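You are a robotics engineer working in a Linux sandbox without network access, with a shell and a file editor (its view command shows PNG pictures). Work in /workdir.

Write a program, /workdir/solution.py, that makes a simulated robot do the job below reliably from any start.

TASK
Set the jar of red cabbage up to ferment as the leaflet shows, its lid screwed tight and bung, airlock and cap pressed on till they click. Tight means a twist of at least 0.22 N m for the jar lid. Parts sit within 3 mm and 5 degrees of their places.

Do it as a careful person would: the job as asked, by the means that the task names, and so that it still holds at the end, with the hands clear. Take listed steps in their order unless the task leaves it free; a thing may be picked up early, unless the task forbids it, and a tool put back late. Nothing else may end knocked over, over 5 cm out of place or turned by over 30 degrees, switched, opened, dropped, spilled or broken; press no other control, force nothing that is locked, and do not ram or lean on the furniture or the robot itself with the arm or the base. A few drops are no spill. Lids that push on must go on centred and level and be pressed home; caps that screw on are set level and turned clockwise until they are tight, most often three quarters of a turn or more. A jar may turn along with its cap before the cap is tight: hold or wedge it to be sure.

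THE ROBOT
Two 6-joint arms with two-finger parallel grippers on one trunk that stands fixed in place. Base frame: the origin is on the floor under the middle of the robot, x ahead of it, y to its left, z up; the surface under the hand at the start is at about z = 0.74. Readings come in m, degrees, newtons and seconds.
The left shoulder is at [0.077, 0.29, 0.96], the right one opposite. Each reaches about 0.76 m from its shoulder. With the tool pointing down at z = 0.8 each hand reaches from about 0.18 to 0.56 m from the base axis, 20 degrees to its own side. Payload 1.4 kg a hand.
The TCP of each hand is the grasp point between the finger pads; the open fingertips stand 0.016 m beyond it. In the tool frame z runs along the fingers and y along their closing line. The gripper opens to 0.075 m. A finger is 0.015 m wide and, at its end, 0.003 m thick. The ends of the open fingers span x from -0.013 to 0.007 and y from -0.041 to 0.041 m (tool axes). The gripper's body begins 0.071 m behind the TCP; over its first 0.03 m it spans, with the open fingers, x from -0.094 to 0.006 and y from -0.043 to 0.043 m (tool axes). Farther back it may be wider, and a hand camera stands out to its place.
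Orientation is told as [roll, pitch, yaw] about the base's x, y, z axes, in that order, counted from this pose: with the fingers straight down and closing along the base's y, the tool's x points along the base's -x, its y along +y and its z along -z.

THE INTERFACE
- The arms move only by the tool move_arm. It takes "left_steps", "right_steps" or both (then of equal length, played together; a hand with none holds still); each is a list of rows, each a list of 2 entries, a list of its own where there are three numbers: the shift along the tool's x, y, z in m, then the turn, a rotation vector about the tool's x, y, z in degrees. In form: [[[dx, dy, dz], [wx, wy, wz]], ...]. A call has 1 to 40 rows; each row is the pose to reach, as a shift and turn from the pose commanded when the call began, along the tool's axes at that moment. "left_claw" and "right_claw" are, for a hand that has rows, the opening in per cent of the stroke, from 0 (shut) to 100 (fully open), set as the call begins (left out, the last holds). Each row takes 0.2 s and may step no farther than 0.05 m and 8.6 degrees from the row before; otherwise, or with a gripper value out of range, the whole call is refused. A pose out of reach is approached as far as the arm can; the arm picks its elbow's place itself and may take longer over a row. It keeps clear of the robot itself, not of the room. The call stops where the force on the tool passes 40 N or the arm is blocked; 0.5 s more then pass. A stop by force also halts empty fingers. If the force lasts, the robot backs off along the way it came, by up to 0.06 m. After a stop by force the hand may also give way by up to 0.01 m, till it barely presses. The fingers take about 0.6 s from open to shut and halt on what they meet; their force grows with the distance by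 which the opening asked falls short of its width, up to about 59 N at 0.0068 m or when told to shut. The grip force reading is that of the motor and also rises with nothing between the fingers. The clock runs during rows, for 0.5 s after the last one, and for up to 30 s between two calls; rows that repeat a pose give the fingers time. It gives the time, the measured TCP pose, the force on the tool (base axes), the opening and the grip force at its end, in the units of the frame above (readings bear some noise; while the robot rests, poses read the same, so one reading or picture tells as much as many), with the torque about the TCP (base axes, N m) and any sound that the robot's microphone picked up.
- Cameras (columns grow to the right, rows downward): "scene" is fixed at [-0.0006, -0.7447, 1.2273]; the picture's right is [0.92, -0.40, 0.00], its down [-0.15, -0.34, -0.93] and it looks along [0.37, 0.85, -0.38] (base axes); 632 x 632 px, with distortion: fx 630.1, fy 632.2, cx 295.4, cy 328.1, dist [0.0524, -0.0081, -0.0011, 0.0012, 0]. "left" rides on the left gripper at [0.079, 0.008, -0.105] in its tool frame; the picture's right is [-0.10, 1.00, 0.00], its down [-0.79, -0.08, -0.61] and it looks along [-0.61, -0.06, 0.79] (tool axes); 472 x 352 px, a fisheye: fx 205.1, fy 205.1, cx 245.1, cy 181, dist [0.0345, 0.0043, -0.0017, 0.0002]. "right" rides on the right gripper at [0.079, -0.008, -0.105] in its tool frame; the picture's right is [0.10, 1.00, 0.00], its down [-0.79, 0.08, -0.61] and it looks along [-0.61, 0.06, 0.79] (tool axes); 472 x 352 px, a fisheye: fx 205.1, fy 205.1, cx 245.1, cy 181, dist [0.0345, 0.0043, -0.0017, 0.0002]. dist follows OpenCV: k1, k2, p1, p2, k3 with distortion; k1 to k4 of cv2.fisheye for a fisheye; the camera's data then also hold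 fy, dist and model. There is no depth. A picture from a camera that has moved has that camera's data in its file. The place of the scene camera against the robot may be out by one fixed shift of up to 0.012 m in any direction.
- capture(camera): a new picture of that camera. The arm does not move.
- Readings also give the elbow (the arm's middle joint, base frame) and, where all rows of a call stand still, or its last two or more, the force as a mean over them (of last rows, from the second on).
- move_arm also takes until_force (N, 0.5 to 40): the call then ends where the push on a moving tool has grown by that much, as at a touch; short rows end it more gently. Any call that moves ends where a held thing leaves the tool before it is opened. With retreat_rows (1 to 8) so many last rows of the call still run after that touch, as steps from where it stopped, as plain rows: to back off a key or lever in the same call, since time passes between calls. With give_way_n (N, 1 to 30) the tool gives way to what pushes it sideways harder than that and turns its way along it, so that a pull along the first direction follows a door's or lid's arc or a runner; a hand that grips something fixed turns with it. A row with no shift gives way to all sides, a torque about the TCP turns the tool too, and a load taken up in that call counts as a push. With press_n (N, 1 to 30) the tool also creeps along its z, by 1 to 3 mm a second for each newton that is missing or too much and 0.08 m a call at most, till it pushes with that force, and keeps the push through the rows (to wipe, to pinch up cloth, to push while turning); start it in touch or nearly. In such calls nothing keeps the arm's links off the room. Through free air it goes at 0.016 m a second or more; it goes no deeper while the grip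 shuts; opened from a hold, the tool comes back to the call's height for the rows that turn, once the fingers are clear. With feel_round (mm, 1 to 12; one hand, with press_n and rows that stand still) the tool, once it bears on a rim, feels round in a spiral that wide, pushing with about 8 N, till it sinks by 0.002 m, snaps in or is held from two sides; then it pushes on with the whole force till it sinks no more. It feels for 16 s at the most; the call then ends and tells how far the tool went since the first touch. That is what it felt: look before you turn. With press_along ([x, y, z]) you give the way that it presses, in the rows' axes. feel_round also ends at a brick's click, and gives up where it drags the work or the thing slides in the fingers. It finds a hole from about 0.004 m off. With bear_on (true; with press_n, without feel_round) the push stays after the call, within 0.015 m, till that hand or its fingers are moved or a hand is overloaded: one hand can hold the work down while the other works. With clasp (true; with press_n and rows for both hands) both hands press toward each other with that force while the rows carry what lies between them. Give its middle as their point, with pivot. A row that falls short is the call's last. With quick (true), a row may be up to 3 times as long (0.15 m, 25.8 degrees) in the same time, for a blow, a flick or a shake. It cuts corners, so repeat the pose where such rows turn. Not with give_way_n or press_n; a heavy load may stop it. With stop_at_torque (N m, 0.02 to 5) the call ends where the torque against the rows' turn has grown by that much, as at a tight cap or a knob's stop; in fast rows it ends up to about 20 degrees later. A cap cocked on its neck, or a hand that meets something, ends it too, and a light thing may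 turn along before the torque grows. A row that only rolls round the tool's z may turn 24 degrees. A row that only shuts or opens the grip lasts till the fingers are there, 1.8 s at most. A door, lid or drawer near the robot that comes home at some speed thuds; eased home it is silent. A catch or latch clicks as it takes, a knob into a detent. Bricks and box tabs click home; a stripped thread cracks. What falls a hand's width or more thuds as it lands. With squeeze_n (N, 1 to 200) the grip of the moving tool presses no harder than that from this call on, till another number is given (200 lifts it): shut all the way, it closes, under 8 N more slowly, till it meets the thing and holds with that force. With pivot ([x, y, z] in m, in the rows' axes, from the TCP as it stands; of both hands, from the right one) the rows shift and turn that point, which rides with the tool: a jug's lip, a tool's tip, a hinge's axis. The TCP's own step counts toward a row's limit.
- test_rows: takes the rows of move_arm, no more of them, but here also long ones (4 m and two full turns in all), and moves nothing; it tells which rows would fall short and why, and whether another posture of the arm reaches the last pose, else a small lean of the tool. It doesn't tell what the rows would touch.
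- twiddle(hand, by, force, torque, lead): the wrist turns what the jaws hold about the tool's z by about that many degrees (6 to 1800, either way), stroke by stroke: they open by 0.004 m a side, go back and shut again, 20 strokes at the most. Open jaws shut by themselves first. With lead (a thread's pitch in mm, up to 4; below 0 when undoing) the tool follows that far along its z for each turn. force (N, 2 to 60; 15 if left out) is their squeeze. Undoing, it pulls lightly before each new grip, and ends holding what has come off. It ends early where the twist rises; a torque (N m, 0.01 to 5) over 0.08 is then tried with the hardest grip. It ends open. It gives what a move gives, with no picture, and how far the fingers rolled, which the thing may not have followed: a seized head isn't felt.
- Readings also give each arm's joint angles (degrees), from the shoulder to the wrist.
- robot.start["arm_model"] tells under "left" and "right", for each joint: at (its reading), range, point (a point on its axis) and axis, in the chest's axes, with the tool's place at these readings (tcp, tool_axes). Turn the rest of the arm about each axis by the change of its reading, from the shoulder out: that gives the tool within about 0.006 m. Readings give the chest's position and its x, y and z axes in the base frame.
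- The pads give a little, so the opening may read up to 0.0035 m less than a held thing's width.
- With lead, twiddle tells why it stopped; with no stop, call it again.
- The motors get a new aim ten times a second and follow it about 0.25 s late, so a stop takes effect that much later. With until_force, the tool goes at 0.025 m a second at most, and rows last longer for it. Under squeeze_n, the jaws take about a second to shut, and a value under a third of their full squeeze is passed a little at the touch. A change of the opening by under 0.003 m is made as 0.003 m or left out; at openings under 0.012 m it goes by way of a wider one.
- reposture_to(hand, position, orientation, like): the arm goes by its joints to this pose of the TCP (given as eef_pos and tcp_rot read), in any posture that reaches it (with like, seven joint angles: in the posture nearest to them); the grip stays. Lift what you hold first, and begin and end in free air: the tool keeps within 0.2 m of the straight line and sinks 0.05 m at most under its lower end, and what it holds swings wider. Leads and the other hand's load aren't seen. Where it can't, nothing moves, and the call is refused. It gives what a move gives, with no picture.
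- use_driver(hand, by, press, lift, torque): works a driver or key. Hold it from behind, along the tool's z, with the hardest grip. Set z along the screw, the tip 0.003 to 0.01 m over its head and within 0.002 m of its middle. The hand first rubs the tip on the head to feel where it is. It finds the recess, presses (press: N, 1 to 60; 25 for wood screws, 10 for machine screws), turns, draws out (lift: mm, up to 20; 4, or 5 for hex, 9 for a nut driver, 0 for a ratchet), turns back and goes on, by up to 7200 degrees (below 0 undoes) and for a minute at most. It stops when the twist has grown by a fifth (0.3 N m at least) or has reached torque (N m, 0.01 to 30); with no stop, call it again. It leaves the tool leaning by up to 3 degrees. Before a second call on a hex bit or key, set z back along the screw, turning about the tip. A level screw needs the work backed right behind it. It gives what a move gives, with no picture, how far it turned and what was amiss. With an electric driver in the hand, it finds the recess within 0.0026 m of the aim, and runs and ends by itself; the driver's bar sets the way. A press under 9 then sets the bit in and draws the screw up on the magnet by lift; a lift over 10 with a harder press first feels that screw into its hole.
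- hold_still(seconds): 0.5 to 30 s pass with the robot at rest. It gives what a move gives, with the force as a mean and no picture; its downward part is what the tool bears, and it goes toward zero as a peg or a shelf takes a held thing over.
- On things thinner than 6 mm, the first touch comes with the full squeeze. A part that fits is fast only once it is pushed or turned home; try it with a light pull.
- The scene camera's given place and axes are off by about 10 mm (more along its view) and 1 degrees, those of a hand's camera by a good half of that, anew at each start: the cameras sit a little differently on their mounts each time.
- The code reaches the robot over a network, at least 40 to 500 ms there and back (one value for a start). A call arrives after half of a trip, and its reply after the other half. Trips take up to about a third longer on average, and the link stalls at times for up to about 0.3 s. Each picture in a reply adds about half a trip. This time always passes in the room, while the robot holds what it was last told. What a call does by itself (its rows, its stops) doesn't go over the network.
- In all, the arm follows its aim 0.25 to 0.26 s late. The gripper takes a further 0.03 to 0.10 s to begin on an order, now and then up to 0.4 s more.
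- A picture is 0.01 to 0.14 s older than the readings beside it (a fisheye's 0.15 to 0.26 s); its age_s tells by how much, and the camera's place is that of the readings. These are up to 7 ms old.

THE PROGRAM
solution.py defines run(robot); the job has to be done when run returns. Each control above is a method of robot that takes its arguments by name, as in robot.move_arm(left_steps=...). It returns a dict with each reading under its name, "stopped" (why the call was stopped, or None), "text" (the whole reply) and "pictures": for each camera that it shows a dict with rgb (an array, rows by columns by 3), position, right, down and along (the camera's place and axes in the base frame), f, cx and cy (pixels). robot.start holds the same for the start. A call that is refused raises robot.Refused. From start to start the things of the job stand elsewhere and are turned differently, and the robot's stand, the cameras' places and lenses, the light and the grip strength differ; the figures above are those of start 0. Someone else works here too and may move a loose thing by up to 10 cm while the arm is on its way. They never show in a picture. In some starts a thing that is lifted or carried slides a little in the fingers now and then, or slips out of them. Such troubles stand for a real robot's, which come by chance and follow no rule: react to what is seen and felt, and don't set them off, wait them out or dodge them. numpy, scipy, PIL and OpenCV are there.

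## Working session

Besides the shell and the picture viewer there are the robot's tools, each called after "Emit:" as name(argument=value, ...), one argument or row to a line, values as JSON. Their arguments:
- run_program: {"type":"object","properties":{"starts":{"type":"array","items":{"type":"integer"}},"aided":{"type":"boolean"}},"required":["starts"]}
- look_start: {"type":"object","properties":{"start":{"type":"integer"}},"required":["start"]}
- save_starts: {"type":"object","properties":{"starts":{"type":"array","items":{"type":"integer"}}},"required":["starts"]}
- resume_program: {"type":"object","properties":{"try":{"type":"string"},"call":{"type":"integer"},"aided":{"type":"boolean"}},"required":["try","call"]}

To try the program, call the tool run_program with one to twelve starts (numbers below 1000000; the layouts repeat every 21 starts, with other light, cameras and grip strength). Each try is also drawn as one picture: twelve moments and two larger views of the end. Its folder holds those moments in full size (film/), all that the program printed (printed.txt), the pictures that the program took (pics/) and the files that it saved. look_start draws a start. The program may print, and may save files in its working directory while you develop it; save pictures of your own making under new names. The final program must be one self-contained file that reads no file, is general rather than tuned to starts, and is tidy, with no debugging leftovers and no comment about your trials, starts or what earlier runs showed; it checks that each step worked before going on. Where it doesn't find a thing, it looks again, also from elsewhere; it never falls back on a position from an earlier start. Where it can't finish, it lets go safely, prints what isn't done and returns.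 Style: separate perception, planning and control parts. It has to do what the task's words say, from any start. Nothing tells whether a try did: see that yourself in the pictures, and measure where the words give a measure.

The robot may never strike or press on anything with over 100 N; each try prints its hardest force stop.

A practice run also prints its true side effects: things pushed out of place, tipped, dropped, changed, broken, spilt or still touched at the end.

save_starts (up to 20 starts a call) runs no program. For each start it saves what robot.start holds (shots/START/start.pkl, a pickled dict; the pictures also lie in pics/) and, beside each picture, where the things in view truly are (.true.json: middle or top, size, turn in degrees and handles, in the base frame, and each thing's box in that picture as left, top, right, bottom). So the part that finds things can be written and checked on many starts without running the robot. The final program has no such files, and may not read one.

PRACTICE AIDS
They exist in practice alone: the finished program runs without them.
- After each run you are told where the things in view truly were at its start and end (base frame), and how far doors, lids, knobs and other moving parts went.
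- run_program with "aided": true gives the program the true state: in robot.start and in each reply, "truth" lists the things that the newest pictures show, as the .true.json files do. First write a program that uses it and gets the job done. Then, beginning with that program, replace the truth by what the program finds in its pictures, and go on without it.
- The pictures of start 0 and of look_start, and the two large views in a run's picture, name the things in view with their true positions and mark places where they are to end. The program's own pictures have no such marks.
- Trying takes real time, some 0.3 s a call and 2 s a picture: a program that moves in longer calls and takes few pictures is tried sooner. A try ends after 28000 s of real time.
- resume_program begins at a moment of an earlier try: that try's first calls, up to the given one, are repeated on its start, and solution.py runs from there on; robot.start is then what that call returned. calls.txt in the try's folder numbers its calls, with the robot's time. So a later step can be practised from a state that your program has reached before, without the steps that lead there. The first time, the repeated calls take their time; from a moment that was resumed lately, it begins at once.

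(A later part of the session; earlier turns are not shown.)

```bash
cd /workdir && cat src/25_world.py src/28_survey.py
```

```text
# An arm's errors: joint offsets, give under its own weight, shift of its base, nudge of its tool.
ARM_ERROR_MEAN = np.r_[np.zeros(6), np.array([0.04, 0.1, 0.4, 0.8]) * DEG, np.zeros(9)]
ARM_ERROR_SPREAD = np.r_[np.array([0.6, 1, 2, 3, 1, 2.5]) * DEG, np.array([0.06, 0.3, 0.5, 0.7]) * DEG,
                         np.array([15, 2.5, 5]) * MM, [0.7 * MM] * 3, [0.3 * DEG] * 3]
PLAY_SPREAD = np.repeat([1.0 * MM, 0.6 * DEG], 3)
IN_HAND_SPREAD = np.r_[np.array([1, 0.3, 1]) * MM, np.array([0.4, 1.5, 0.4]) * DEG]
DEPTH_SPREAD = 2.5 * MM
SLIDES, SLIDE_TURNS = np.arange(-9, 10) * MM, np.arange(-14, 15, 2) * DEG
EDGE_SLACK = {"cabbage": 0.5, "airlock": 0.4, "sunk float": 0.4, "grid": 0.25, "jar": 0.25}
SHAPE_SLACK, HELD_GIVE = 0.1 * MM, 1.0
FOUND_SHARE = {"cabbage": 0.25, "airlock": 0.3, "sunk float": 0.3}


def spread(across, height, tilt_degrees, yaw_degrees=0.01):
    """Standard deviations of a pose, from millimetres and degrees."""
    return np.r_[np.array([across, across, height]) * MM,
                 np.array([tilt_degrees, tilt_degrees, yaw_degrees]) * DEG]


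def spread_on_table(T, across):
    """Standard deviations of the pose T of a thing that rests on the table; lying, it may be turned."""
    return spread(across, 0.3, 0.3, 1.5 * across if is_lying(T) else 0.01)


class Thing:
    """A thing of the job. Its pose is in the base frame, or in the tool of the hand that holds it.

    looks names the outlines by which it is measured in pictures; resting is where it was picked from.
    """

    def __init__(self, kind, T):
        self.kind, self.pose, self.resting, self.holder = kind, T, T, None
        self.looks = {"jar": ("cabbage", "jar"), "stand": ()}.get(kind, (kind,))


class Moment:
    """Pictures taken while both arms stood still at the joint readings q."""

    def __init__(self, q, views):
        self.q, self.views = q, views
        self.counts = {}

    def shares(self, name):
        """For each outline of a thing: its kind, how many of its points were in sight and how many were found."""
        return [(kind, *counts) for (_, other, kind), counts in self.counts.items() if other == name]

    def shows(self, name, share=0.45):
        """Whether some picture shows this share of a thing's outline; less is asked of what is seen through glass."""
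        return any(found >= max(15, FOUND_SHARE.get(kind, share) * expected)
                   for kind, expected, found in self.shares(name))

    def misses(self, name):
        """Whether the pictures should have shown a thing well, and don't."""
        expected, found = np.sum([(0, 0)] + [share[1:] for share in self.shares(name)], 0)
        return expected > 60 and found < 0.1 * expected


class World:
    """Estimates of the things' poses and of the robot's own errors, with one joint covariance."""

    def __init__(self):
        self.errors = {side: ARM_ERROR_MEAN.copy() for side in SIDES}
        self.play = {side: np.zeros(6) for side in SIDES}
        self.mounts, self.things, self.slots = {}, {}, {}
        self.covariance = np.zeros((0, 0))
        self.leaflet, self.table_borders = None, None
        for side in SIDES:
            self._reset_slot(side, ARM_ERROR_SPREAD)

    def _reset_slot(self, name, deviations):
        if name not in self.slots:
            self.slots[name] = np.arange(len(deviations)) + len(self.covariance)
            self.covariance = np.pad(self.covariance, (0, len(deviations)))
        slot = self.slots[name]
        self.covariance[slot, :] = self.covariance[:, slot] = 0
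        self.covariance[slot, slot] = deviations ** 2

    def put(self, name, T, deviations, holder=None):
        """Forget what was known about a thing's pose and start from T."""
        thing = self.things.setdefault(name, Thing(name.split()[0], T))
        thing.pose, thing.holder = T, holder
        self._reset_slot(name, deviations)

    def loosen(self, name, deviations, height=0.0):
        """Allow for a shift of a thing and a turn about the point of its axis at this height."""
        lever = np.eye(6)
        lever[:3, 3:] = skew(height * self.things[name].pose[:3, 2])
        self.covariance[np.ix_(self.slots[name], self.slots[name])] += lever * deviations ** 2 @ lever.T

    def grip(self, name, side, q, height):
        """A thing is now in a hand, whose pads have centred it and set it square."""
        T = inverse(self.tool(side, q[side])) @ self.things[name].pose
        held_point = carry(T, UP * height) * [1, 0, 1]
        R = swing(T[:3, 2], T[:3, 2] * [1, 0, 1]) @ T[:3, :3]
        self.put(name, pose(R, held_point - height * R[:, 2]), np.full(6, 1e-4), side)
        self.loosen(name, IN_HAND_SPREAD, height)
        slot = self.slots[name][:3]
        self.covariance[np.ix_(slot, slot)] += np.outer(*[DEPTH_SPREAD * self.sight_line(side)] * 2)

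    def let_go(self, name, q, deviations, rest=None):
        """A thing has left the hand; rest is the pose whose height and turn it has settled in."""
        T = self.pose_of(name, q)
        self.put(name, T if rest is None else pose(rest[:3, :3], np.r_[T[:2, 3], rest[2, 3]]), deviations)

    def attach(self, name, base, height, deviations):
        """A thing now stands on the axis of another one, at this height over the table."""
        self.put(name, standing(self.things[base].pose[:2, 3], TABLE_Z + height), deviations)
        own, other = self.slots[name][:2], self.slots[base][:2]
        self.covariance[own, :] += self.covariance[other, :]
        self.covariance[:, own] += self.covariance[:, other]

    def slide(self, names, deviation, shift=0.0):
        """Some things have moved together, by shift give or take a sideways deviation."""
        for name in names:
            self.things[name].pose = shifted(self.things[name].pose, shift)
        for axis in (0, 1):
            slots = [self.slots[name][axis] for name in names]
            self.covariance[np.ix_(slots, slots)] += deviation ** 2

    def set_looks(self, name, *looks):
        self.things[name].looks = looks

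    def held_by(self, side):
        return next((name for name, thing in self.things.items() if thing.holder == side), None)

    def joint_errors(self, side, q):
        errors = self.errors[side]
        return errors[:6] + np.r_[0, errors[6:10], 0] * gravity_torques(side, q)

    def tool(self, side, q):
        """True pose of the tool when the joints read q."""
        errors = self.errors[side]
        T = forward(side, q + self.joint_errors(side, q)) @ nudged(np.eye(4), errors[13:])
        return nudged(shifted(T, errors[10:13]), self.play[side])

    def joints_for(self, side, T):
        """Joint readings at which the tool is truly at T."""
        errors = self.errors[side]
        T = shifted(nudged(T, -self.play[side]), -errors[10:13]) @ inverse(nudged(np.eye(4), errors[13:]))
        q = true_q = solve_joints(side, T)
        for _ in range(3):
            q = true_q - self.joint_errors(side, q)
        straight = true_q[..., 2:3] < STRAIGHT_ELBOW - 5 * DEG
        return np.where(straight, true_q, q)

    def pose_of(self, name, q):
        thing = self.things[name]
        return thing.pose if thing.holder is None else self.tool(thing.holder, q[thing.holder]) @ thing.pose

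    def aim_views(self, moment):
        """Give each picture of a moment the pose that the present estimates say it has."""
        for camera, view in moment.views.items():
            view.pose = self.tool(camera, moment.q[camera]) @ self.mounts[camera]

    def absorb(self, moments, measure, reaches, keep=True):
        """Fit the estimates to what measure(moment, camera, poses, reach) finds in the pictures.

        measure returns {name: function of the thing's pose in the camera giving normal equations}.
        The pictures are measured anew for each reach. With keep false the covariance stays as it was.
        """
        size = len(self.covariance)
        prior = np.zeros((size + 12 * len(moments),) * 2)
        scale = np.sqrt(np.diag(self.covariance))
        prior[:size, :size] = np.linalg.inv(self.covariance / np.outer(scale, scale)) / np.outer(scale, scale)
        prior[size:, size:] = np.diag(np.tile(PLAY_SPREAD, 2 * len(moments)) ** -2.0)
        before = (dict(self.errors), {name: thing.pose for name, thing in self.things.items()})
        plays = size + np.arange(12 * len(moments)).reshape(-1, 2, 6)
        x = np.zeros(len(prior))
        for reach in reaches:
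            slopes = [{side: self._tool_slopes(side, m.q[side]) for side in SIDES} for m in moments]
            terms = {}
            for _ in range(3):
                H, g = prior.copy(), prior @ x
                for i, moment in enumerate(moments):
                    self.play = dict(zip(SIDES, x[plays[i]]))
                    self.aim_views(moment)
                    tools = {side: self.tool(side, moment.q[side]) for side in SIDES}
                    poses = {name: thing.pose if thing.holder is None else tools[thing.holder] @ thing.pose
                             for name, thing in self.things.items()}
                    for camera, view in moment.views.items():
                        local = {name: inverse(view.pose) @ T for name, T in poses.items()}
                        if (i, camera) not in terms:
                            terms[i, camera] = measure(moment, camera, local, reach)
                        for name, equations in terms[i, camera].items():
                            A = self._pose_slopes(name, poses[name], camera, view, tools, slopes[i], plays[i], len(x))
                            information, pull = equations(local[name])
                            H += A.T @ information @ A
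                            g += A.T @ pull
                x = x - np.linalg.solve(H, g)
                self._apply(before, x)
        for i, moment in enumerate(moments):
            self.play = dict(zip(SIDES, x[plays[i]]))
            self.aim_views(moment)
        if keep:
            scale = np.sqrt(np.diag(H))
            self.covariance = (np.linalg.inv(H / np.outer(scale, scale)) / np.outer(scale, scale))[:size, :size]

    def _apply(self, before, x):
        errors, poses = before
        self.errors = {side: errors[side] + x[self.slots[side]] for side in SIDES}
        for name, thing in self.things.items():
            thing.pose = nudged(poses[name], x[self.slots[name]])

    def _tool_slopes(self, side, q):
        """How the true tool pose is nudged by each of the arm's errors."""
        tool, joints = forward(side, q + self.errors[side][:6]), jacobian(side, q + self.errors[side][:6])
        give = (joints * gravity_torques(side, q))[:, 1:5]
        return np.c_[joints, give, np.eye(6)[:, :3], np.kron(np.eye(2), tool[:3, :3])]

    def _pose_slopes(self, name, T, camera, view, tools, slopes, plays, size):
        """How a thing's pose in a camera is nudged by each unknown."""
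        def lever(origin):
            return np.block([[np.eye(3), -skew(T[:3, 3] - origin)], [np.zeros((3, 3)), np.eye(3)]])

        A = np.zeros((6, size))
        holder = self.things[name].holder
        A[:, self.slots[name]] = np.kron(np.eye(2), tools[holder][:3, :3] if holder else np.eye(3))
        for side, sign in ((holder, 1), (camera, -1)):
            if side is not None:
                A[:, self.slots[side]] += sign * lever(tools[side][:3, 3]) @ slopes[side]
                A[:, plays[SIDES.index(side)]] += sign * lever(tools[side][:3, 3])
        return np.kron(np.eye(2), view.pose[:3, :3].T) @ A

    def observe(self, moments, reaches=(12, 6, 3, 2)):
        """Refine everything from the outlines in the pictures; each moment keeps what it showed."""
        def measure(moment, camera, local, reach):
            view, terms = moment.views[camera], {}
            for name, T in local.items():
                thing, sightings = self.things[name], []
                own_reach, give = (min(reach, 3), HELD_GIVE) if thing.holder == camera else (reach, 0.0)
                for kind in thing.looks:
                    search = EdgeSearch(view, kind, T, own_reach, self._screens(name, kind, local), own_reach <= 3)
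                    expected, found = moment.counts[camera, name, kind] = search.counts
                    edges = search.edges()
                    if len(edges.points) >= 10 and (found > 0.2 * expected or thing.holder):
                        sightings.append((kind, edges))
                if sightings:
                    terms[name] = outline_equations(view, sightings, own_reach, give)
            return terms

        self.absorb(moments, measure, reaches)

    def follow_slide(self, name, view, height):
        """Find how a held thing has slid and turned about the point of its axis at this height, if at all.

        A slide along the camera's line of sight hardly shows, so that is only allowed for.
        """
        thing = self.things[name]
        back, sight = inverse(self.mounts[thing.holder]), self.sight_line(thing.holder)
        aside, depth, turn = (values.ravel() for values in np.meshgrid(SLIDES, SLIDES[::3], SLIDE_TURNS))
        extents = np.hypot(aside, 0.04 * turn)
        shifts, turns = np.outer(aside, np.cross(sight, [0, 1, 0])), np.outer(turn, [0, 1, 0])
        slid = 0.0
        for _ in range(3):
            twists = np.c_[shifts + np.cross(height * thing.pose[:3, 2], turns), turns]
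            search = EdgeSearch(view, thing.kind, back @ thing.pose, 18, by_contrast=True)
            slopes = edge_slopes(view, search.expected, back @ thing.pose) @ np.kron(np.eye(2), back[:3, :3])
            support = search.support(twists @ slopes.T + np.outer(depth, slopes[:, :3] @ sight))
            best = np.argmax(support - 0.1 * (extents > 0.1 * MM) - 0.012 * np.hypot(extents, depth) / MM)
            if extents[best] < 0.1 * MM:
                break
            thing.pose, slid = nudged(thing.pose, twists[best]), slid + extents[best]
        self.loosen(name, IN_HAND_SPREAD * (0.3 + min(slid / MM, 3)), height)

    def sight_line(self, side):
        """The direction, in the tool, in which a hand's camera sees what the fingers hold."""
        return unit(self.mounts[side][:3, 3] * [-1, 0, -1])

    def has_moved(self, name, moment):
        """Whether a picture bears out some other place of a thing on the table far better than the present one."""
        view = next(iter(moment.views.values()))
        local = {other: inverse(view.pose) @ self.pose_of(other, moment.q) for other in self.things}

        def support(x, y):
            local[name] = inverse(view.pose) @ shifted(self.things[name].pose, (x, y, 0))
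            return sum(EdgeSearch(view, kind, local[name], 5, self._screens(name, kind, local)).counts[1]
                       for kind in self.things[name].looks)

        steps = np.arange(-0.1, 0.101, 0.01)
        return max(support(x, y) for x in steps for y in steps) > 1.6 * support(0, 0) + 10

    def _screens(self, name, kind, local):
        """Shapes and poses of the things that may hide a thing from the camera, and from how far behind it.

        One of the same colour hides its outline from behind as well.
        """
        middle = middle_of(kind, local[name])
        for other, T in local.items():
            other_kind = blob_kind(other)
            if (other == name and kind != "jar") or (kind == "sunk float" and other == "airlock"):
                continue
            centre = middle_of(other_kind, T)
            if angle_between(centre, middle) < 0.08 / length(centre) + 0.08 / length(middle):
                yield SHAPES[other_kind], T, -2 * MM
                if other != name and COLOURS[self.things[other].kind][0] == COLOURS[kind][0]:
                    yield np.add(SHAPES[self.things[other].kind], np.array([2, -2, 2]) * MM), T, 1.0


def outline_equations(view, sightings, reach, give):
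    def equations(T):
        shape_slack = SHAPE_SLACK * view.focal[0] / length(T[:3, 3])
        parts = [edge_information(view, edges, T, reach / 2.5, np.hypot(EDGE_SLACK.get(kind, 0.15), shape_slack), give)
                 for kind, edges in sightings]
        return sum(part[0] for part in parts), sum(part[1] for part in parts)
    return equations


def blob_equations(view, name, pixel, tolerance):
    """Normal equations that draw the middle of a thing to a pixel."""
    kind = blob_kind(name)
    edges = Edges(np.tile(UP * blob_height(kind), (2, 1)), np.tile(pixel, (2, 1)), np.eye(2))
    return lambda T: edge_information(view, edges, T, tolerance)


def blob_kind(name):
    return "cabbage" if name == "jar" else name.split()[0]


PARTS = ("grid", "weight 1", "weight 2", "lid", "bung", "airlock", "float", "cap")
MAP_STEP = 0.01
MAP_X, MAP_Y = np.meshgrid(np.arange(0.0, 1.1, MAP_STEP), np.arange(-0.8, 0.8, MAP_STEP), indexing="ij")
LEAFLET_WIDTH, LEAFLET_HEIGHT, LEAFLET_LEAN = 0.42, 0.265, 0.53
# The things whose patches may be taken for those of another.
LOOKALIKES = {"airlock": ("weight", "grid"), "weight": ("weight",), "grid": ("airlock",), "lid": ("jar",)}
# The parts that fall over when pushed, and those that do so when dropped. The bung may then lean on its narrow end.
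SLENDER = ("bung", "float")
TOPPLING = SLENDER + ("cap",)
BUNG_LEAN = 20 * DEG
CROSS = cv2.getStructuringElement(cv2.MORPH_CROSS, (3, 3))


def best_places(sightings, count, radius, size_slack=0.39):
    """The places on the table that most pictures agree on, from one list of blobs for each picture."""
    places = np.array([blob.place[:2] for blobs in sightings for blob in blobs]).reshape(-1, 2)
    votes = np.array([np.exp(-(np.log(blob.size / 0.9) / size_slack) ** 2) for blobs in sightings for blob in blobs])
    found = []
    while len(found) < count and len(places):
        closeness = np.exp(-((places[:, None] - places) ** 2).sum(2) / radius ** 2) * votes
        best = closeness[np.argmax(closeness.sum(1))]
        if best.sum() < 1.2:
            break
        found.append(best @ places / best.sum())
        keep = np.linalg.norm(places - found[-1], axis=1) > min(1.5 * radius, 0.07)
        places, votes = places[keep], votes[keep]
    return found


def build_map(world, moments):
    """Find the things that stand on the table, and calibrate the arms with them."""
    views = [view for moment in moments for view in moment.views.values()]
    names = [name for name in ("jar", "stand") + PARTS if name != "airlock"]
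    for radius, tolerances in ((0.05, (25, 10, 4)), (0.02, (6, 3))):
        for moment in moments:
            world.aim_views(moment)
        blobs = {kind: {view: find_blobs(view, kind) for view in views} for kind in map(blob_kind, names)}
        world.things = {}
        for kind, sightings in blobs.items():
            group = [name for name in names if blob_kind(name) == kind]
            for name, place in zip(group, best_places(sightings.values(), len(group), radius)):
                world.put(name, standing(place), spread(50, 0.2, 0.1))

        def measure(moment, camera, local, tolerance):
            view, terms = moment.views[camera], {}
            for name, T in local.items():
                expected = view.pixels_of(carry(T, UP * blob_height(blob_kind(name))))
                pixels = [blob.pixel for blob in blobs[blob_kind(name)][view]]
                if pixels:
                    pixel = min(pixels, key=lambda p: np.linalg.norm(p - expected))
                    terms[name] = blob_equations(view, name, pixel, tolerance * view.focal[0] / 205)
            return terms

        world.absorb(moments, measure, tolerances, keep=False)
    world.observe(moments)
    world.leaflet = find_leaflet(views)
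    world.table_borders = ConvexHull([thing.pose[:2, 3] for thing in world.things.values()]).equations


def find_on_table(world, name, views):
    """The resting pose of a thing that best fits the patches of its colour; None if none does."""
    kind = blob_kind(name)
    taken = [middle_of(thing.kind, thing.pose)[:2] for other, thing in world.things.items()
             if other != name and thing.holder is None and thing.kind in LOOKALIKES.get(kind, ())]
    sightings = {view: [blob for blob in find_blobs(view, kind, 0.35, 1.7, kind in TOPPLING)
                        if all(length(blob.place[:2] - place) > 0.035 for place in taken)] for view in views}
    best, found = 0.45, None
    for place in best_places(sightings.values(), 2, 0.03, 0.65):
        patches = [(view, blob) for view, blobs in sightings.items() for blob in blobs
                   if length(blob.place[:2] - place) < 0.03]
        patches = sorted(patches, key=lambda patch: -patch[1].region.sum())[:5]
        for T, likelihood in resting_poses(kind, place) if patches else ():
            T, score = match_patches(kind, T, patches)
            if score * likelihood > best:
                best, found = score * likelihood, T
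    return found


def resting_poses(kind, place):
    """The ways in which a thing may rest at a place, each with a weight for how likely it is."""
    if kind != "airlock":
        yield standing(place), 1.0
    if kind in TOPPLING + ("airlock",):
        yield pose(rot_x(np.pi), np.r_[place, TABLE_Z + height_of(kind)]), 0.97
        for yaw, lean in product(np.arange(0, 360, 12) * DEG, (0, BUNG_LEAN) if kind == "bung" else (0,)):
            yield lying(kind, place, yaw, lean), 1.0 if kind == "airlock" else 0.98


def match_patches(kind, T, patches):
    """Slide a pose over the table till its silhouettes lie on the patches; also how well they then agree."""
    shifts, scores = [], []
    for view, blob in patches:
        rows, columns = np.nonzero(silhouette(view, kind, T))
        pixel = [columns.mean(), rows.mean()] if len(rows) else blob.pixel
        shifts.append(blob.place - view.on_plane(pixel, TABLE_Z + blob_height(kind)))
    for (view, blob), shift in zip(patches, shifts):
        moved = shifted(T, shift if kind in TOPPLING else np.median(shifts, 0))
        shape = (cv2.erode(silhouette(view, kind, moved).astype(np.uint8), CROSS) > 0) & ~view.robot
        scores.append((shape & blob.region).sum() / (shape | blob.region).sum())
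        if kind in ("float", "cap"):
            scores[-1] += 0.1 * open_end_support(view, kind, moved, blob.region)
    return shifted(T, np.median(shifts, 0)), np.average(scores, weights=[blob.region.sum() for _, blob in patches])


def open_end_support(view, kind, T, region):
    """How well a picture bears out that a hollow part at T is open at its bottom, where it then looks dark."""
    facing = unit(view.pose[:3, 3] - middle_of(kind, T)) @ T[:3, 2]
    end = carry(T, rim_points(radius_of(kind) / 3, height_of(kind) * (facing > 0), 8)[0])
    shade = view.sample(view.light, view.project(end)).mean() / np.percentile(view.light[region], 65)
    return facing * (shade - 0.6 - 0.3 * abs(T[2, 2]))


def map_layer(view, image, z):
    return view.sample(image, view.project(np.dstack([MAP_X, MAP_Y, np.full(MAP_X.shape, z)])))


def find_leaflet(views):
    """Pose of the middle of the leaflet's lower edge, with x pointing to its back; None if it isn't seen."""
    papers = [cv2.morphologyEx(view.mask("paper").astype(np.uint8), cv2.MORPH_OPEN, np.ones((3, 3))) > 0
              for view in views]
    layers = {}
    for height in (-0.02, 0.015, 0.07, 0.13, 0.19, 0.245):
        votes = [map_layer(view, paper, TABLE_Z + height) - map_layer(view, view.table, TABLE_Z + height)
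                 for view, paper in zip(views, papers)]
        layers[height] = (np.mean(votes, 0) * np.sign(height)).astype(np.float32)
    best = (0.0, None)
    along = np.linspace(-0.5, 0.5, 40) * (LEAFLET_WIDTH - 0.02)
    for yaw in np.arange(-90, 91, 3) * DEG:
        score = 0
        for height, layer in layers.items():
            face = np.c_[np.full(40, height * LEAFLET_LEAN), along] @ rot_z(yaw)[:2, :2].T
            kernel = np.zeros((61, 61), np.float32)
            np.add.at(kernel, tuple(np.round(face / MAP_STEP).astype(int).T + 30), 1 / 40)
            score = score + cv2.filter2D(layer, -1, kernel, borderType=cv2.BORDER_CONSTANT)
        cell = np.unravel_index(np.argmax(score), score.shape)
        if score[cell] > best[0]:
            best = (score[cell], pose(rot_z(yaw), (MAP_X[cell], MAP_Y[cell], TABLE_Z)))
    return best[1]
```

```bash
cd /workdir && cat src/30_planning.py
```

```text
# =============================================================================
# Planning: clearances, grasps and paths
# =============================================================================

# Spheres in the tool (x, y, z, radius) that cover a finger, with y counted from its pad, and the hand.
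FINGER_SPHERES = MM * np.array([
    (4, 1.5, 13, 3), (-3, 1.5, 13, 3), (3, 2.5, 3, 4), (-12, 2, 3, 4), (2, 4, -10, 5), (-10, 3, -10, 5),
    (-22, 2, -10, 5), (0, 7, -24, 8), (-15, 5, -24, 8), (-32, 3, -24, 8), (-3, 11, -40, 13),
    (-22, 8, -40, 12), (-42, 7, -38, 12), (-60, 7, -42, 12), (-80, 3, -48, 11), (-4, 13, -54, 16),
    (-30, 12, -55, 16), (-55, 11, -57, 15), (-80, 9, -59, 15)])
HAND_SPHERES = MM * np.array(
    [(x, y, -76, 22) for x in (-10, -44, -78) for y in (-28, 0, 28)]
    + [(-44, 0, z, 38) for z in (-105, -140, -175)]
    + [(88, -8, -117, 25), (88, 8, -117, 25), (55, 0, -125, 15), (20, 0, -125, 15)])
LINK_RADII = MM * np.array([50, 50, 55, 55, 50, 50, 50, 50, 45, 45])

BEAM = (np.array([-0.10, -0.485, 0.83]), np.array([0.16, 0.485, 0.90]))
NECK_RADIUS, JAR_HEIGHT = 0.043, 0.15
WIDE_BERTH, NARROW_BERTH = 0.02, 0.008

# The point of the tool that is put on a thing's axis, and the end of the shut fingers.
GRASP_POINT, FINGERTIP = np.array([0.001, 0.0, 0.008]), np.array([0.001, 0.0, 0.016])

# How a thing is gripped: height of the grasp, width there, squeeze (N).
Grip = namedtuple("Grip", "height width squeeze")
GRIPS = {
    "grid": Grip(0.036, 0.011, 25), "weight": Grip(0.0135, 0.054, 30),
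    "lid": Grip(0.029, 0.046, 40), "bung": Grip(0.0275, 0.028, 25),
    "airlock": Grip(0.055, 0.034, 25), "float": Grip(0.035, 0.022, 15),
    "cap": Grip(0.0135, 0.042, 20),
}
RELEASE_PLAY, KNOB_OPENING = 0.003, 0.062

# How a thing is tugged. Some are pinched: at a height on the axis, where they have a width.
PINCHES = {"bung": (0.024, 0.028), "airlock": (0.009, 0.008), "float": (0.028, 0.022), "cap": (0.011, 0.042)}
# On others the shut fingers bear down, with a corner in the hole or their flat side on the stem:
# how far their end then lies beyond the axis, and how far the hand is best rolled.
HOOKS = {"weight": (0.003, 55 * DEG), "lid": (0.003, 55 * DEG), "grid": (0.012, 90 * DEG)}
HOOK_GAP = 0.005

HEADINGS = np.arange(-180, 180, 10) * DEG
TILTS = np.arange(-140, 141, 5) * DEG
ROLLS = np.array([0, -10, 10, -18, 18, -24, 24, -28, 28, -32, 32]) * DEG
TILT_STRAINS = 0.25 * np.minimum(np.abs(TILTS), 1.2) ** 2
RELAY_STRAIN, RELAY_COST = 1.4, 0.6

Pick = namedtuple("Pick", "side hand relay")
Tug = namedtuple("Tug", "side hand opening twist")
Stroke = namedtuple("Stroke", "side tilt first last")


def open_width(kind, T):
    return GRIPS[kind].width + 2 * (0.005 if is_lying(T) else 0.008)


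def hand_on(kind, heading, tilt):
    """Pose of the tool, in a thing's own axes, that grips it with this heading and tilt."""
    R = hand_rotation(heading, tilt)
    return pose(R, UP * GRIPS[kind].height - R @ GRASP_POINT)


def robot_spheres(world, side, q, opening, load=np.zeros((0, 4))):
    """Centres and radii of spheres that cover an arm, its hand and what that holds."""
    finger = FINGER_SPHERES + [0, opening / 2, 0, 0]
    spheres = np.vstack([finger, finger * [1, -1, 1, 1], HAND_SPHERES, load])
    tool = world.tool(side, q)
    hand = spheres[:, :3] @ np.swapaxes(tool[..., :3, :3], -1, -2) + tool[..., None, :3, 3]
    _, points, axes = arm_chain(side, q + world.joint_errors(side, q))
    _, shoulder, elbow, wrist, palm, _ = np.moveaxis(points + world.errors[side][10:13], -2, 0)
    links = ([shoulder + share * (elbow - shoulder) for share in (0.5, 0.75, 1)]
             + [elbow + share * (wrist - elbow) for share in (0.25, 0.5, 0.75, 1)]
             + [(wrist + palm) / 2, palm, palm + 0.062 * axes[..., 4, :]])
    return np.concatenate([hand, np.stack(links, -2)], -2), np.r_[spheres[:, 3], LINK_RADII]


def load_spheres(kind, T):
    """Small spheres on the rims of a thing at pose T."""
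    points = np.vstack([rim_points(radius, z, 10)[0] for radius, bottom, top in SHAPES[kind] for z in (bottom, top)])
    return np.c_[carry(T, points), np.full(len(points), 1 * MM)]


def ring_distance(points, inner, outer, bottom, top):
    radius = np.hypot(points[..., 0], points[..., 1])
    across = np.maximum(inner - radius, radius - outer)
    along = np.maximum(bottom - points[..., 2], points[..., 2] - top)
    return np.hypot(np.maximum(across, 0), np.maximum(along, 0)) + np.minimum(np.maximum(across, along), 0)


def solid_rings(kind):
    if kind == "jar":
        return [(NECK_RADIUS, radius_of("jar"), 0.0, JAR_HEIGHT), (-1, NECK_RADIUS, 0.0, height_of("cabbage"))]
    if kind == "stand":
        return [(-1, 0.042, 0.0, height_of("stand"))]
    return [(-1, radius, bottom, top) for radius, bottom, top in SHAPES[kind]]


class Room:
    """What one arm has to keep clear of. moved gives things other poses; None takes them away."""

    def __init__(self, world, side, opening, q=None, moved=None, laden=True):
        self.world, self.side, self.opening, self.margin = world, side, opening, 0.0
        poses = {name: thing.pose for name, thing in world.things.items() if thing.holder is None}
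        poses.update(moved or {})
        self.solids = [(inverse(T), solid_rings(world.things[name].kind))
                       for name, T in poses.items() if T is not None]
        self.load = np.vstack([np.zeros((0, 4))] + [load_spheres(thing.kind, thing.pose)
                              for thing in world.things.values() if laden and thing.holder == side])
        other = other_side(side)
        self.other_arm = robot_spheres(world, other, PARKED[other] if q is None else q[other], STROKE)

    def solid_gaps(self, points):
        """The distance of each point from the nearest thing that stands on the table."""
        gaps = [np.full(points.shape[:-1], 1.0)]
        for back, rings in self.solids:
            local = carry(back, points)
            gaps += [ring_distance(local, *ring) for ring in rings]
        if self.world.leaflet is not None:
            x, y, z = np.moveaxis(carry(inverse(self.world.leaflet), points), -1, 0)
            gaps.append(np.max([(LEAFLET_LEAN * z - x) / np.hypot(1, LEAFLET_LEAN), x - 0.2,
                                np.abs(y) - LEAFLET_WIDTH / 2, z - LEAFLET_HEIGHT], 0) - 0.012)
        return np.min(gaps, 0)

    def clearance(self, q):
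        """The least gap between the arm and the room for each row of joint readings."""
        centres, radii = robot_spheres(self.world, self.side, np.atleast_2d(q), self.opening, self.load)
        gaps = [centres[..., 2] - TABLE_Z, length(centres - np.clip(centres, *BEAM)), self.solid_gaps(centres)]
        gaps += [ring_distance(centres - base, -1, 0.06, -0.07, 0.03) for base in ARM_BASE.values()]
        gap = (np.min(gaps, 0) - radii).min(-1)
        others, other_radii = self.other_arm
        near = length(centres - others.mean(0)).min(-1) < 0.45
        apart = length(centres[near][:, ::2, None] - others[::2]) - radii[::2, None] - other_radii[::2]
        gap[near] = np.minimum(gap[near], apart.min((1, 2), initial=1) - 0.03)
        return gap - self.margin

    def strain(self, T, lifts=(0.0,)):
        """How awkward each tool pose is, also when raised by each lift; infinite if it can't be had."""
        flat = T.reshape(-1, 4, 4)
        cost = np.zeros(len(flat))
        for lift in lifts:
            rows = np.flatnonzero(np.isfinite(cost))
            q = self.world.joints_for(self.side, shifted(flat[rows], lift * UP))
            slack, gap = joint_room(q), np.zeros(len(rows))
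            if (slack > 0).any():
                gap[slack > 0] = self.clearance(q[slack > 0])
            slack, spare = np.maximum(slack, 0) / DEG, np.maximum(gap, 0) / MM
            each = (np.exp(-slack / 5) + 1.5 * np.exp(-slack / 1.5) + np.exp(-spare / 2)
                    + 0.15 * q[:, 4] ** 2 + 0.04 * q[:, 5] ** 2)
            cost[rows] = np.where(gap > 0, np.maximum(cost[rows], each), np.inf)
        return cost.reshape(T.shape[:-2])


def grasp_options(kind, T):
    """Tool poses that grip a thing at T, one row for each of the TILTS.

    One that is upside down is taken close over the table. A lying one may also be taken from somewhat aside,
    with less depth to stay clear of the table.
    """
    if not is_lying(T):
        lower = 0 if is_upright(T) else GRIPS[kind].height - height_of(kind) + 0.0135
        return T @ shifted(hand_on(kind, HEADINGS, TILTS[:, None]), -lower * UP)
    rolls = np.r_[ROLLS, ROLLS]
    headings = heading_of(T[2, :2]) + rolls + np.repeat([0, np.pi], len(ROLLS))
    short = max(0.014 - radius_of(kind), 0) + 0.007 * np.abs(rolls)
    return T @ hand_on(kind, headings, TILTS[:, None]) @ pose(p=np.outer(-short, UP))


def pick_lift(kind, T):
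    """How far over its grasp the hand stops to look at a thing."""
    return 0.035 + (height_of(kind) - GRIPS[kind].height if is_upright(T) else radius_of(kind))


def pick_strains(world, side, name, T):
    """For each of the TILTS, the easiest way to pick a thing from T or put it there, and its strain."""
    kind = world.things[name].kind
    options = grasp_options(kind, T)
    lift = pick_lift(kind, T)
    room = Room(world, side, open_width(kind, T), moved={name: T}, laden=False)
    strain = room.strain(options, (0, lift / 3, lift)) + 4 * options[..., 2, 1] ** 2
    able = np.isfinite(strain)
    centres, radii = robot_spheres(world, side, world.joints_for(side, options[able]), room.opening)
    gaps = Room(world, side, room.opening, moved={name: None}).solid_gaps(centres) - radii
    strain[able] += np.exp(-gaps.min(-1) / (7 * MM))
    best = strain.argmin(1)
    return options[np.arange(len(best)), best], strain.min(1)


def place_strains(world, side, name, seat, lifts):
    """For each of the TILTS, the strain of bringing a thing to its seat with the best heading."""
    kind = world.things[name].kind
    room = Room(world, side, GRIPS[kind].width + 2 * RELEASE_PLAY, moved={name: None}, laden=False)
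    return room.strain(grasp_options(kind, seat), lifts).min(1) + TILT_STRAINS


def plan_pick(world, name, seat, lifts, handicaps):
    """How to pick a thing up so that it can go to its seat, if need be by way of a place on the table.

    handicaps holds an added strain for each arm that has proved awkward for this.
    """
    here = world.things[name].pose
    picks = {side: pick_strains(world, side, name, here) for side in SIDES}
    places = {side: place_strains(world, side, name, seat, lifts) + handicaps[side] for side in SIDES}
    best, plan = np.inf, None
    for side, (hands, strain) in picks.items():
        total = strain + places[side] + handicaps[side]
        if total.min() < best:
            best, plan = total.min(), Pick(side, hands[total.argmin()], None)
    if best < RELAY_STRAIN or not any(np.isfinite(strain).any() for _, strain in picks.values()):
        return plan
    for spot in relay_spots(world, name, here):
        there = {side: pick_strains(world, side, name, spot)[1] for side in SIDES}
        onward = min((there[side] + places[side]).min() for side in SIDES)
        for side, (hands, strain) in picks.items():
            first = strain + there[side] + TILT_STRAINS + handicaps[side]
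            if 0.3 * first.min() + onward + RELAY_COST < best:
                best, plan = 0.3 * first.min() + onward + RELAY_COST, Pick(side, hands[first.argmin()], spot)
    return plan


def footprint(kind):
    return 0.07 if kind == "jar" else 0.05 if kind == "stand" else np.hypot(radius_of(kind), height_of(kind) / 2)


def elbow_room(world, name, places):
    """The gap that a thing would leave to its nearest neighbour at each place."""
    gaps = [length(places - middle_of(thing.kind, thing.pose)[:2]) - footprint(thing.kind)
            for other, thing in world.things.items() if other != name and thing.holder is None]
    return np.min(gaps, 0) - footprint(world.things[name].kind)


def free_places(world, name):
    """Places where a thing can be put down for a while, the roomiest first.

    Only what lies between the things as they first stood is sure to be table top.
    """
    cells = np.dstack([MAP_X, MAP_Y])
    inside = -(cells @ world.table_borders[:, :2].T + world.table_borders[:, 2]).max(-1)
    room = np.minimum(inside + 0.015, elbow_room(world, name, cells))
    room[(MAP_X < 0.24) | (MAP_X > 0.56) | (np.abs(MAP_Y) > 0.4)] = 0
    places = []
    while len(places) < 10 and room.max() > 0.015:
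        places.append(cells[np.unravel_index(room.argmax(), room.shape)])
        room[length(cells - places[-1]) < 0.07] = 0
    return places


def relay_spots(world, name, T):
    """Poses at free places for a thing that now rests at T. One that is upside down is let fall onto its side."""
    steepest = (20 if name in SLENDER else 9) * DEG
    turns, lean = ((-0.7, 0, 0.7), 0.0) if is_lying(T) else ((-2, 2, np.pi), -steepest)
    for place in free_places(world, name):
        if is_upright(T):
            yield standing(place)
        else:
            for base, turn in product(ARM_BASE.values(), turns):
                yield lying(world.things[name].kind, place, heading_of(place - base[:2]) + turn, lean)


def tug_holds(world, side, name):
    """Tool poses that hook a thing or pinch it, not always squarely; their opening and strains."""
    kind, T = world.things[name].kind, world.things[name].pose
    away = outward(side, T)
    turns = (-45, -30, -18, -10, 0, 10, 18, 30, 45)
    turn, tilt, roll = (values.ravel() * DEG for values in np.meshgrid(turns, range(15, 76, 2), range(-110, 111, 10)))
    R = hand_rotation(heading_of(away) + turn, tilt) @ rot_z(roll)
    if kind in PINCHES:
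        height, width = PINCHES[kind]
        hands, opening = pose(R, carry(T, UP * height) - R @ GRASP_POINT), width + 0.032
        strain = 3 * (R[:, :, 1] @ T[:3, 2]) ** 2
    else:
        beyond, best_roll = HOOKS[kind]
        hands, opening = pose(R, T[:3, 3] + (height_of(kind) + HOOK_GAP) * UP + beyond * away - R @ FINGERTIP), 0.0
        strain = tilt ** 2 + (np.abs(roll) - best_roll) ** 2
    strain += Room(world, side, opening).strain(hands, (0, 0.015, 0.04))
    easiest = [index for index in strain.argsort()[:100] if np.isfinite(strain[index])]
    return hands[easiest], opening, strain[easiest]


def plan_tug(world, name):
    """How the fingertips can pull a thing over the table, and turn a lying one, so that it is easier to grip."""
    thing = world.things[name]
    body = load_spheres(thing.kind, thing.pose)[:, :3]
    best, plan = np.inf, None
    for side in SIDES:
        hands, opening, strain = tug_holds(world, side, name)
        room = Room(world, side, opening, moved={name: None})
        least_gap = min(room.solid_gaps(body).min() - 3 * MM, 0.008)
        directions = rot_z(np.arange(-75, 76, 25) * DEG) @ -outward(side, thing.pose) if len(hands) else ()
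        turns = (-0.7, 0, 0.7) if is_lying(thing.pose) else (0,)
        for direction, distance, turn in product(directions, (0.03, 0.06, 0.09), turns):
            twist = np.r_[distance * direction, turn * UP]
            paths = np.array([nudged(hands, share * twist) for share in (0.25, 0.5, 0.75, 1)])
            strains = strain + room.strain(paths).max(0)
            hand, moves = hands[strains.argmin()], paths[:, strains.argmin()] @ inverse(hands[strains.argmin()])
            if np.isfinite(strains.min()) and all(room.solid_gaps(carry(T, body)).min() > least_gap for T in moves):
                end = moves[-1] @ thing.pose
                grip = min(pick_strains(world, arm, name, end)[1].min() for arm in SIDES)
                cost = strains.min() + min(grip, 5) + 15 * min(length(end[:3, 3] - ARM_BASE[arm]) for arm in SIDES)
                if cost < best:
                    best, plan = cost, Tug(side, hand, opening, twist)
    return plan


def plan_place(room, in_hand, seat, lifts):
    """The easiest tool pose that puts a held thing on its seat, turned any way about its axis."""
    spins = np.arange(-180, 180, 2 if is_lying(seat) else 5) * DEG
    options = seat @ pose(rot_z(spins)) @ inverse(in_hand)
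    strain = room.strain(options, lifts) + 3 * np.abs(options[:, 2, 1])
    return options[strain.argmin()] if np.isfinite(strain.min()) else None


def plan_press(world, name):
    """The arm and the tool pose that grip a fitted part as steeply as can be, to press on it hard."""
    options = [(strain + 3 * tilt ** 2, side, hand) for side in SIDES
               for tilt, hand, strain in zip(TILTS, *pick_strains(world, side, name, world.things[name].pose))]
    cost, side, hand = min(options, key=lambda option: option[0])
    return Pick(side, hand, None) if np.isfinite(cost) else None


def plan_stroke(world, lid):
    """A long, easy clockwise stroke on the knob of the lid at this pose, from a first to a last heading."""
    best, plan = 0.0, None
    tilts = np.arange(0, 66, 5) * DEG
    for side in SIDES:
        headings = heading_of(outward(side, lid)) + np.arange(-90, 91, 5) * DEG
        room = Room(world, side, KNOB_OPENING, moved={"lid": lid})
        for tilt, row in zip(tilts, room.strain(lid @ hand_on("lid", headings, tilts[:, None]), (0, 0.016))):
            for count in range(4, 26):
                worst = np.lib.stride_tricks.sliding_window_view(row, count + 1).max(1)
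                merit = count / (1 + worst.min() + tilt ** 2) ** 2
                if merit > best:
                    best, plan = merit, Stroke(side, tilt, headings[worst.argmin() + count], headings[worst.argmin()])
    return plan


def plan_view(room, point, across, below):
    """A tool pose from which the hand's camera sees a point from close by, at right angles to across.

    The picture is also to show the jar's near side, down to so far below the point.
    """
    distance, heading, dip, bearing = np.meshgrid((0.17, 0.21, 0.26, 0.32, 0.4), HEADINGS,
                                                  np.array([5, 20, 35]) * DEG, np.array([10, 22, 34]) * DEG)
    sight = hand_rotation(heading, np.pi / 2 - dip)[..., 2]
    R = hand_rotation(heading, np.pi / 2 - dip - bearing)
    options = pose(R, point - distance[..., None] * sight - R @ room.world.mounts[room.side][:3, 3])
    lowest_dip = np.arctan2(distance * np.sin(dip) + below, distance * np.cos(dip) - radius_of("jar"))
    room.margin = 0.03
    cost = (room.strain(options) + 6 * distance + 2 * (dip - 20 * DEG) ** 2 + 2 * np.cos(heading - across) ** 2
            + (lowest_dip - dip - bearing > 6 * DEG))
    return options.reshape(-1, 4, 4)[cost.argmin()] if np.isfinite(cost.min()) else None


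def plan_close_view(world, point, heading):
    """The arm and the tool pose that show a point on the table from close by, looking about along a heading."""
    turn, dip, bearing = np.meshgrid(np.arange(-40, 41, 10) * DEG, np.array([25, 35, 45, 55]) * DEG,
                                     np.array([0, 10, 20]) * DEG)
    sight = hand_rotation(heading + turn, np.pi / 2 - dip)[..., 2]
    R = hand_rotation(heading + turn, np.pi / 2 - dip - bearing)
    best, plan = np.inf, None
    for side in (side for side in SIDES if world.held_by(side) is None):
        room = Room(world, side, STROKE)
        room.margin = 0.012
        options = pose(R, point - 0.17 * sight - R @ world.mounts[side][:3, 3])
        lines = point - sight[..., None, :] * np.arange(0.05, 0.17, 0.02)[:, None]
        hidden = room.solid_gaps(lines).min(-1) < 0.01
        cost = room.strain(options) + 4 * turn ** 2 + 2 * dip ** 2 + np.where(hidden, np.inf, 0)
        if cost.min() < best:
            best, plan = cost.min(), (side, options.reshape(-1, 4, 4)[cost.argmin()])
    return plan


def joint_line(start, goal, step):
    count = max(1, int(np.ceil(np.abs(goal - start).max() / step)))
    return start + np.outer(np.arange(1, count + 1) / count, goal - start)


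def plan_path(room, start, goal, berth):
    """Corners of a path in joint space, the goal included, that gives the room a berth; None if none is found."""
    ends = np.array([start, goal])
    end_gaps, end_tools = room.clearance(ends), room.world.tool(room.side, ends)

    def is_clear(a, b):
        q = joint_line(a, b, 1.5 * DEG)
        away = length(forward(room.side, q)[:, None, :3, 3] - forward(room.side, ends)[:, :3, 3])
        needed = np.minimum((end_gaps - 2 * MM + 0.15 * away).min(1), berth)
        return np.all(room.clearance(q) > needed)

    if is_clear(start, goal):
        return [goal]
    random = np.random.default_rng(0)
    raised = [room.world.joints_for(room.side, shifted(end_tools, UP * lift)) for lift in (0.03, 0.06, 0.12, 0.2)]
    for count, scatter in ((150, 0.15), (400, 0.4)):
        between = start + random.uniform(-0.1, 1.1, (count, 1)) * (goal - start)
        nodes = np.vstack(raised + [between + random.normal(0, scatter, (count, 6))])
        nodes = nodes[joint_room(nodes) > 0]
        nodes = np.vstack([ends, nodes[room.clearance(nodes) > berth]])
        costs = length((nodes[:, None] - nodes) * [1.5, 1.5, 1.2, 0.8, 0.6, 0.3]) + 0.1
        checked = set()
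        for _ in range(300):
            previous = dijkstra(costs, indices=1, return_predecessors=True)[1]
            if previous[0] < 0:
                break
            route = [0]
            while route[-1] != 1:
                route.append(previous[route[-1]])
            for a, b in set(zip(route, route[1:])) - checked:
                checked.add((a, b))
                if not is_clear(nodes[a], nodes[b]):
                    costs[a, b] = costs[b, a] = 0
            if all(costs[a, b] for a, b in zip(route, route[1:])):
                return list(nodes[route[1:]])
    return None
```

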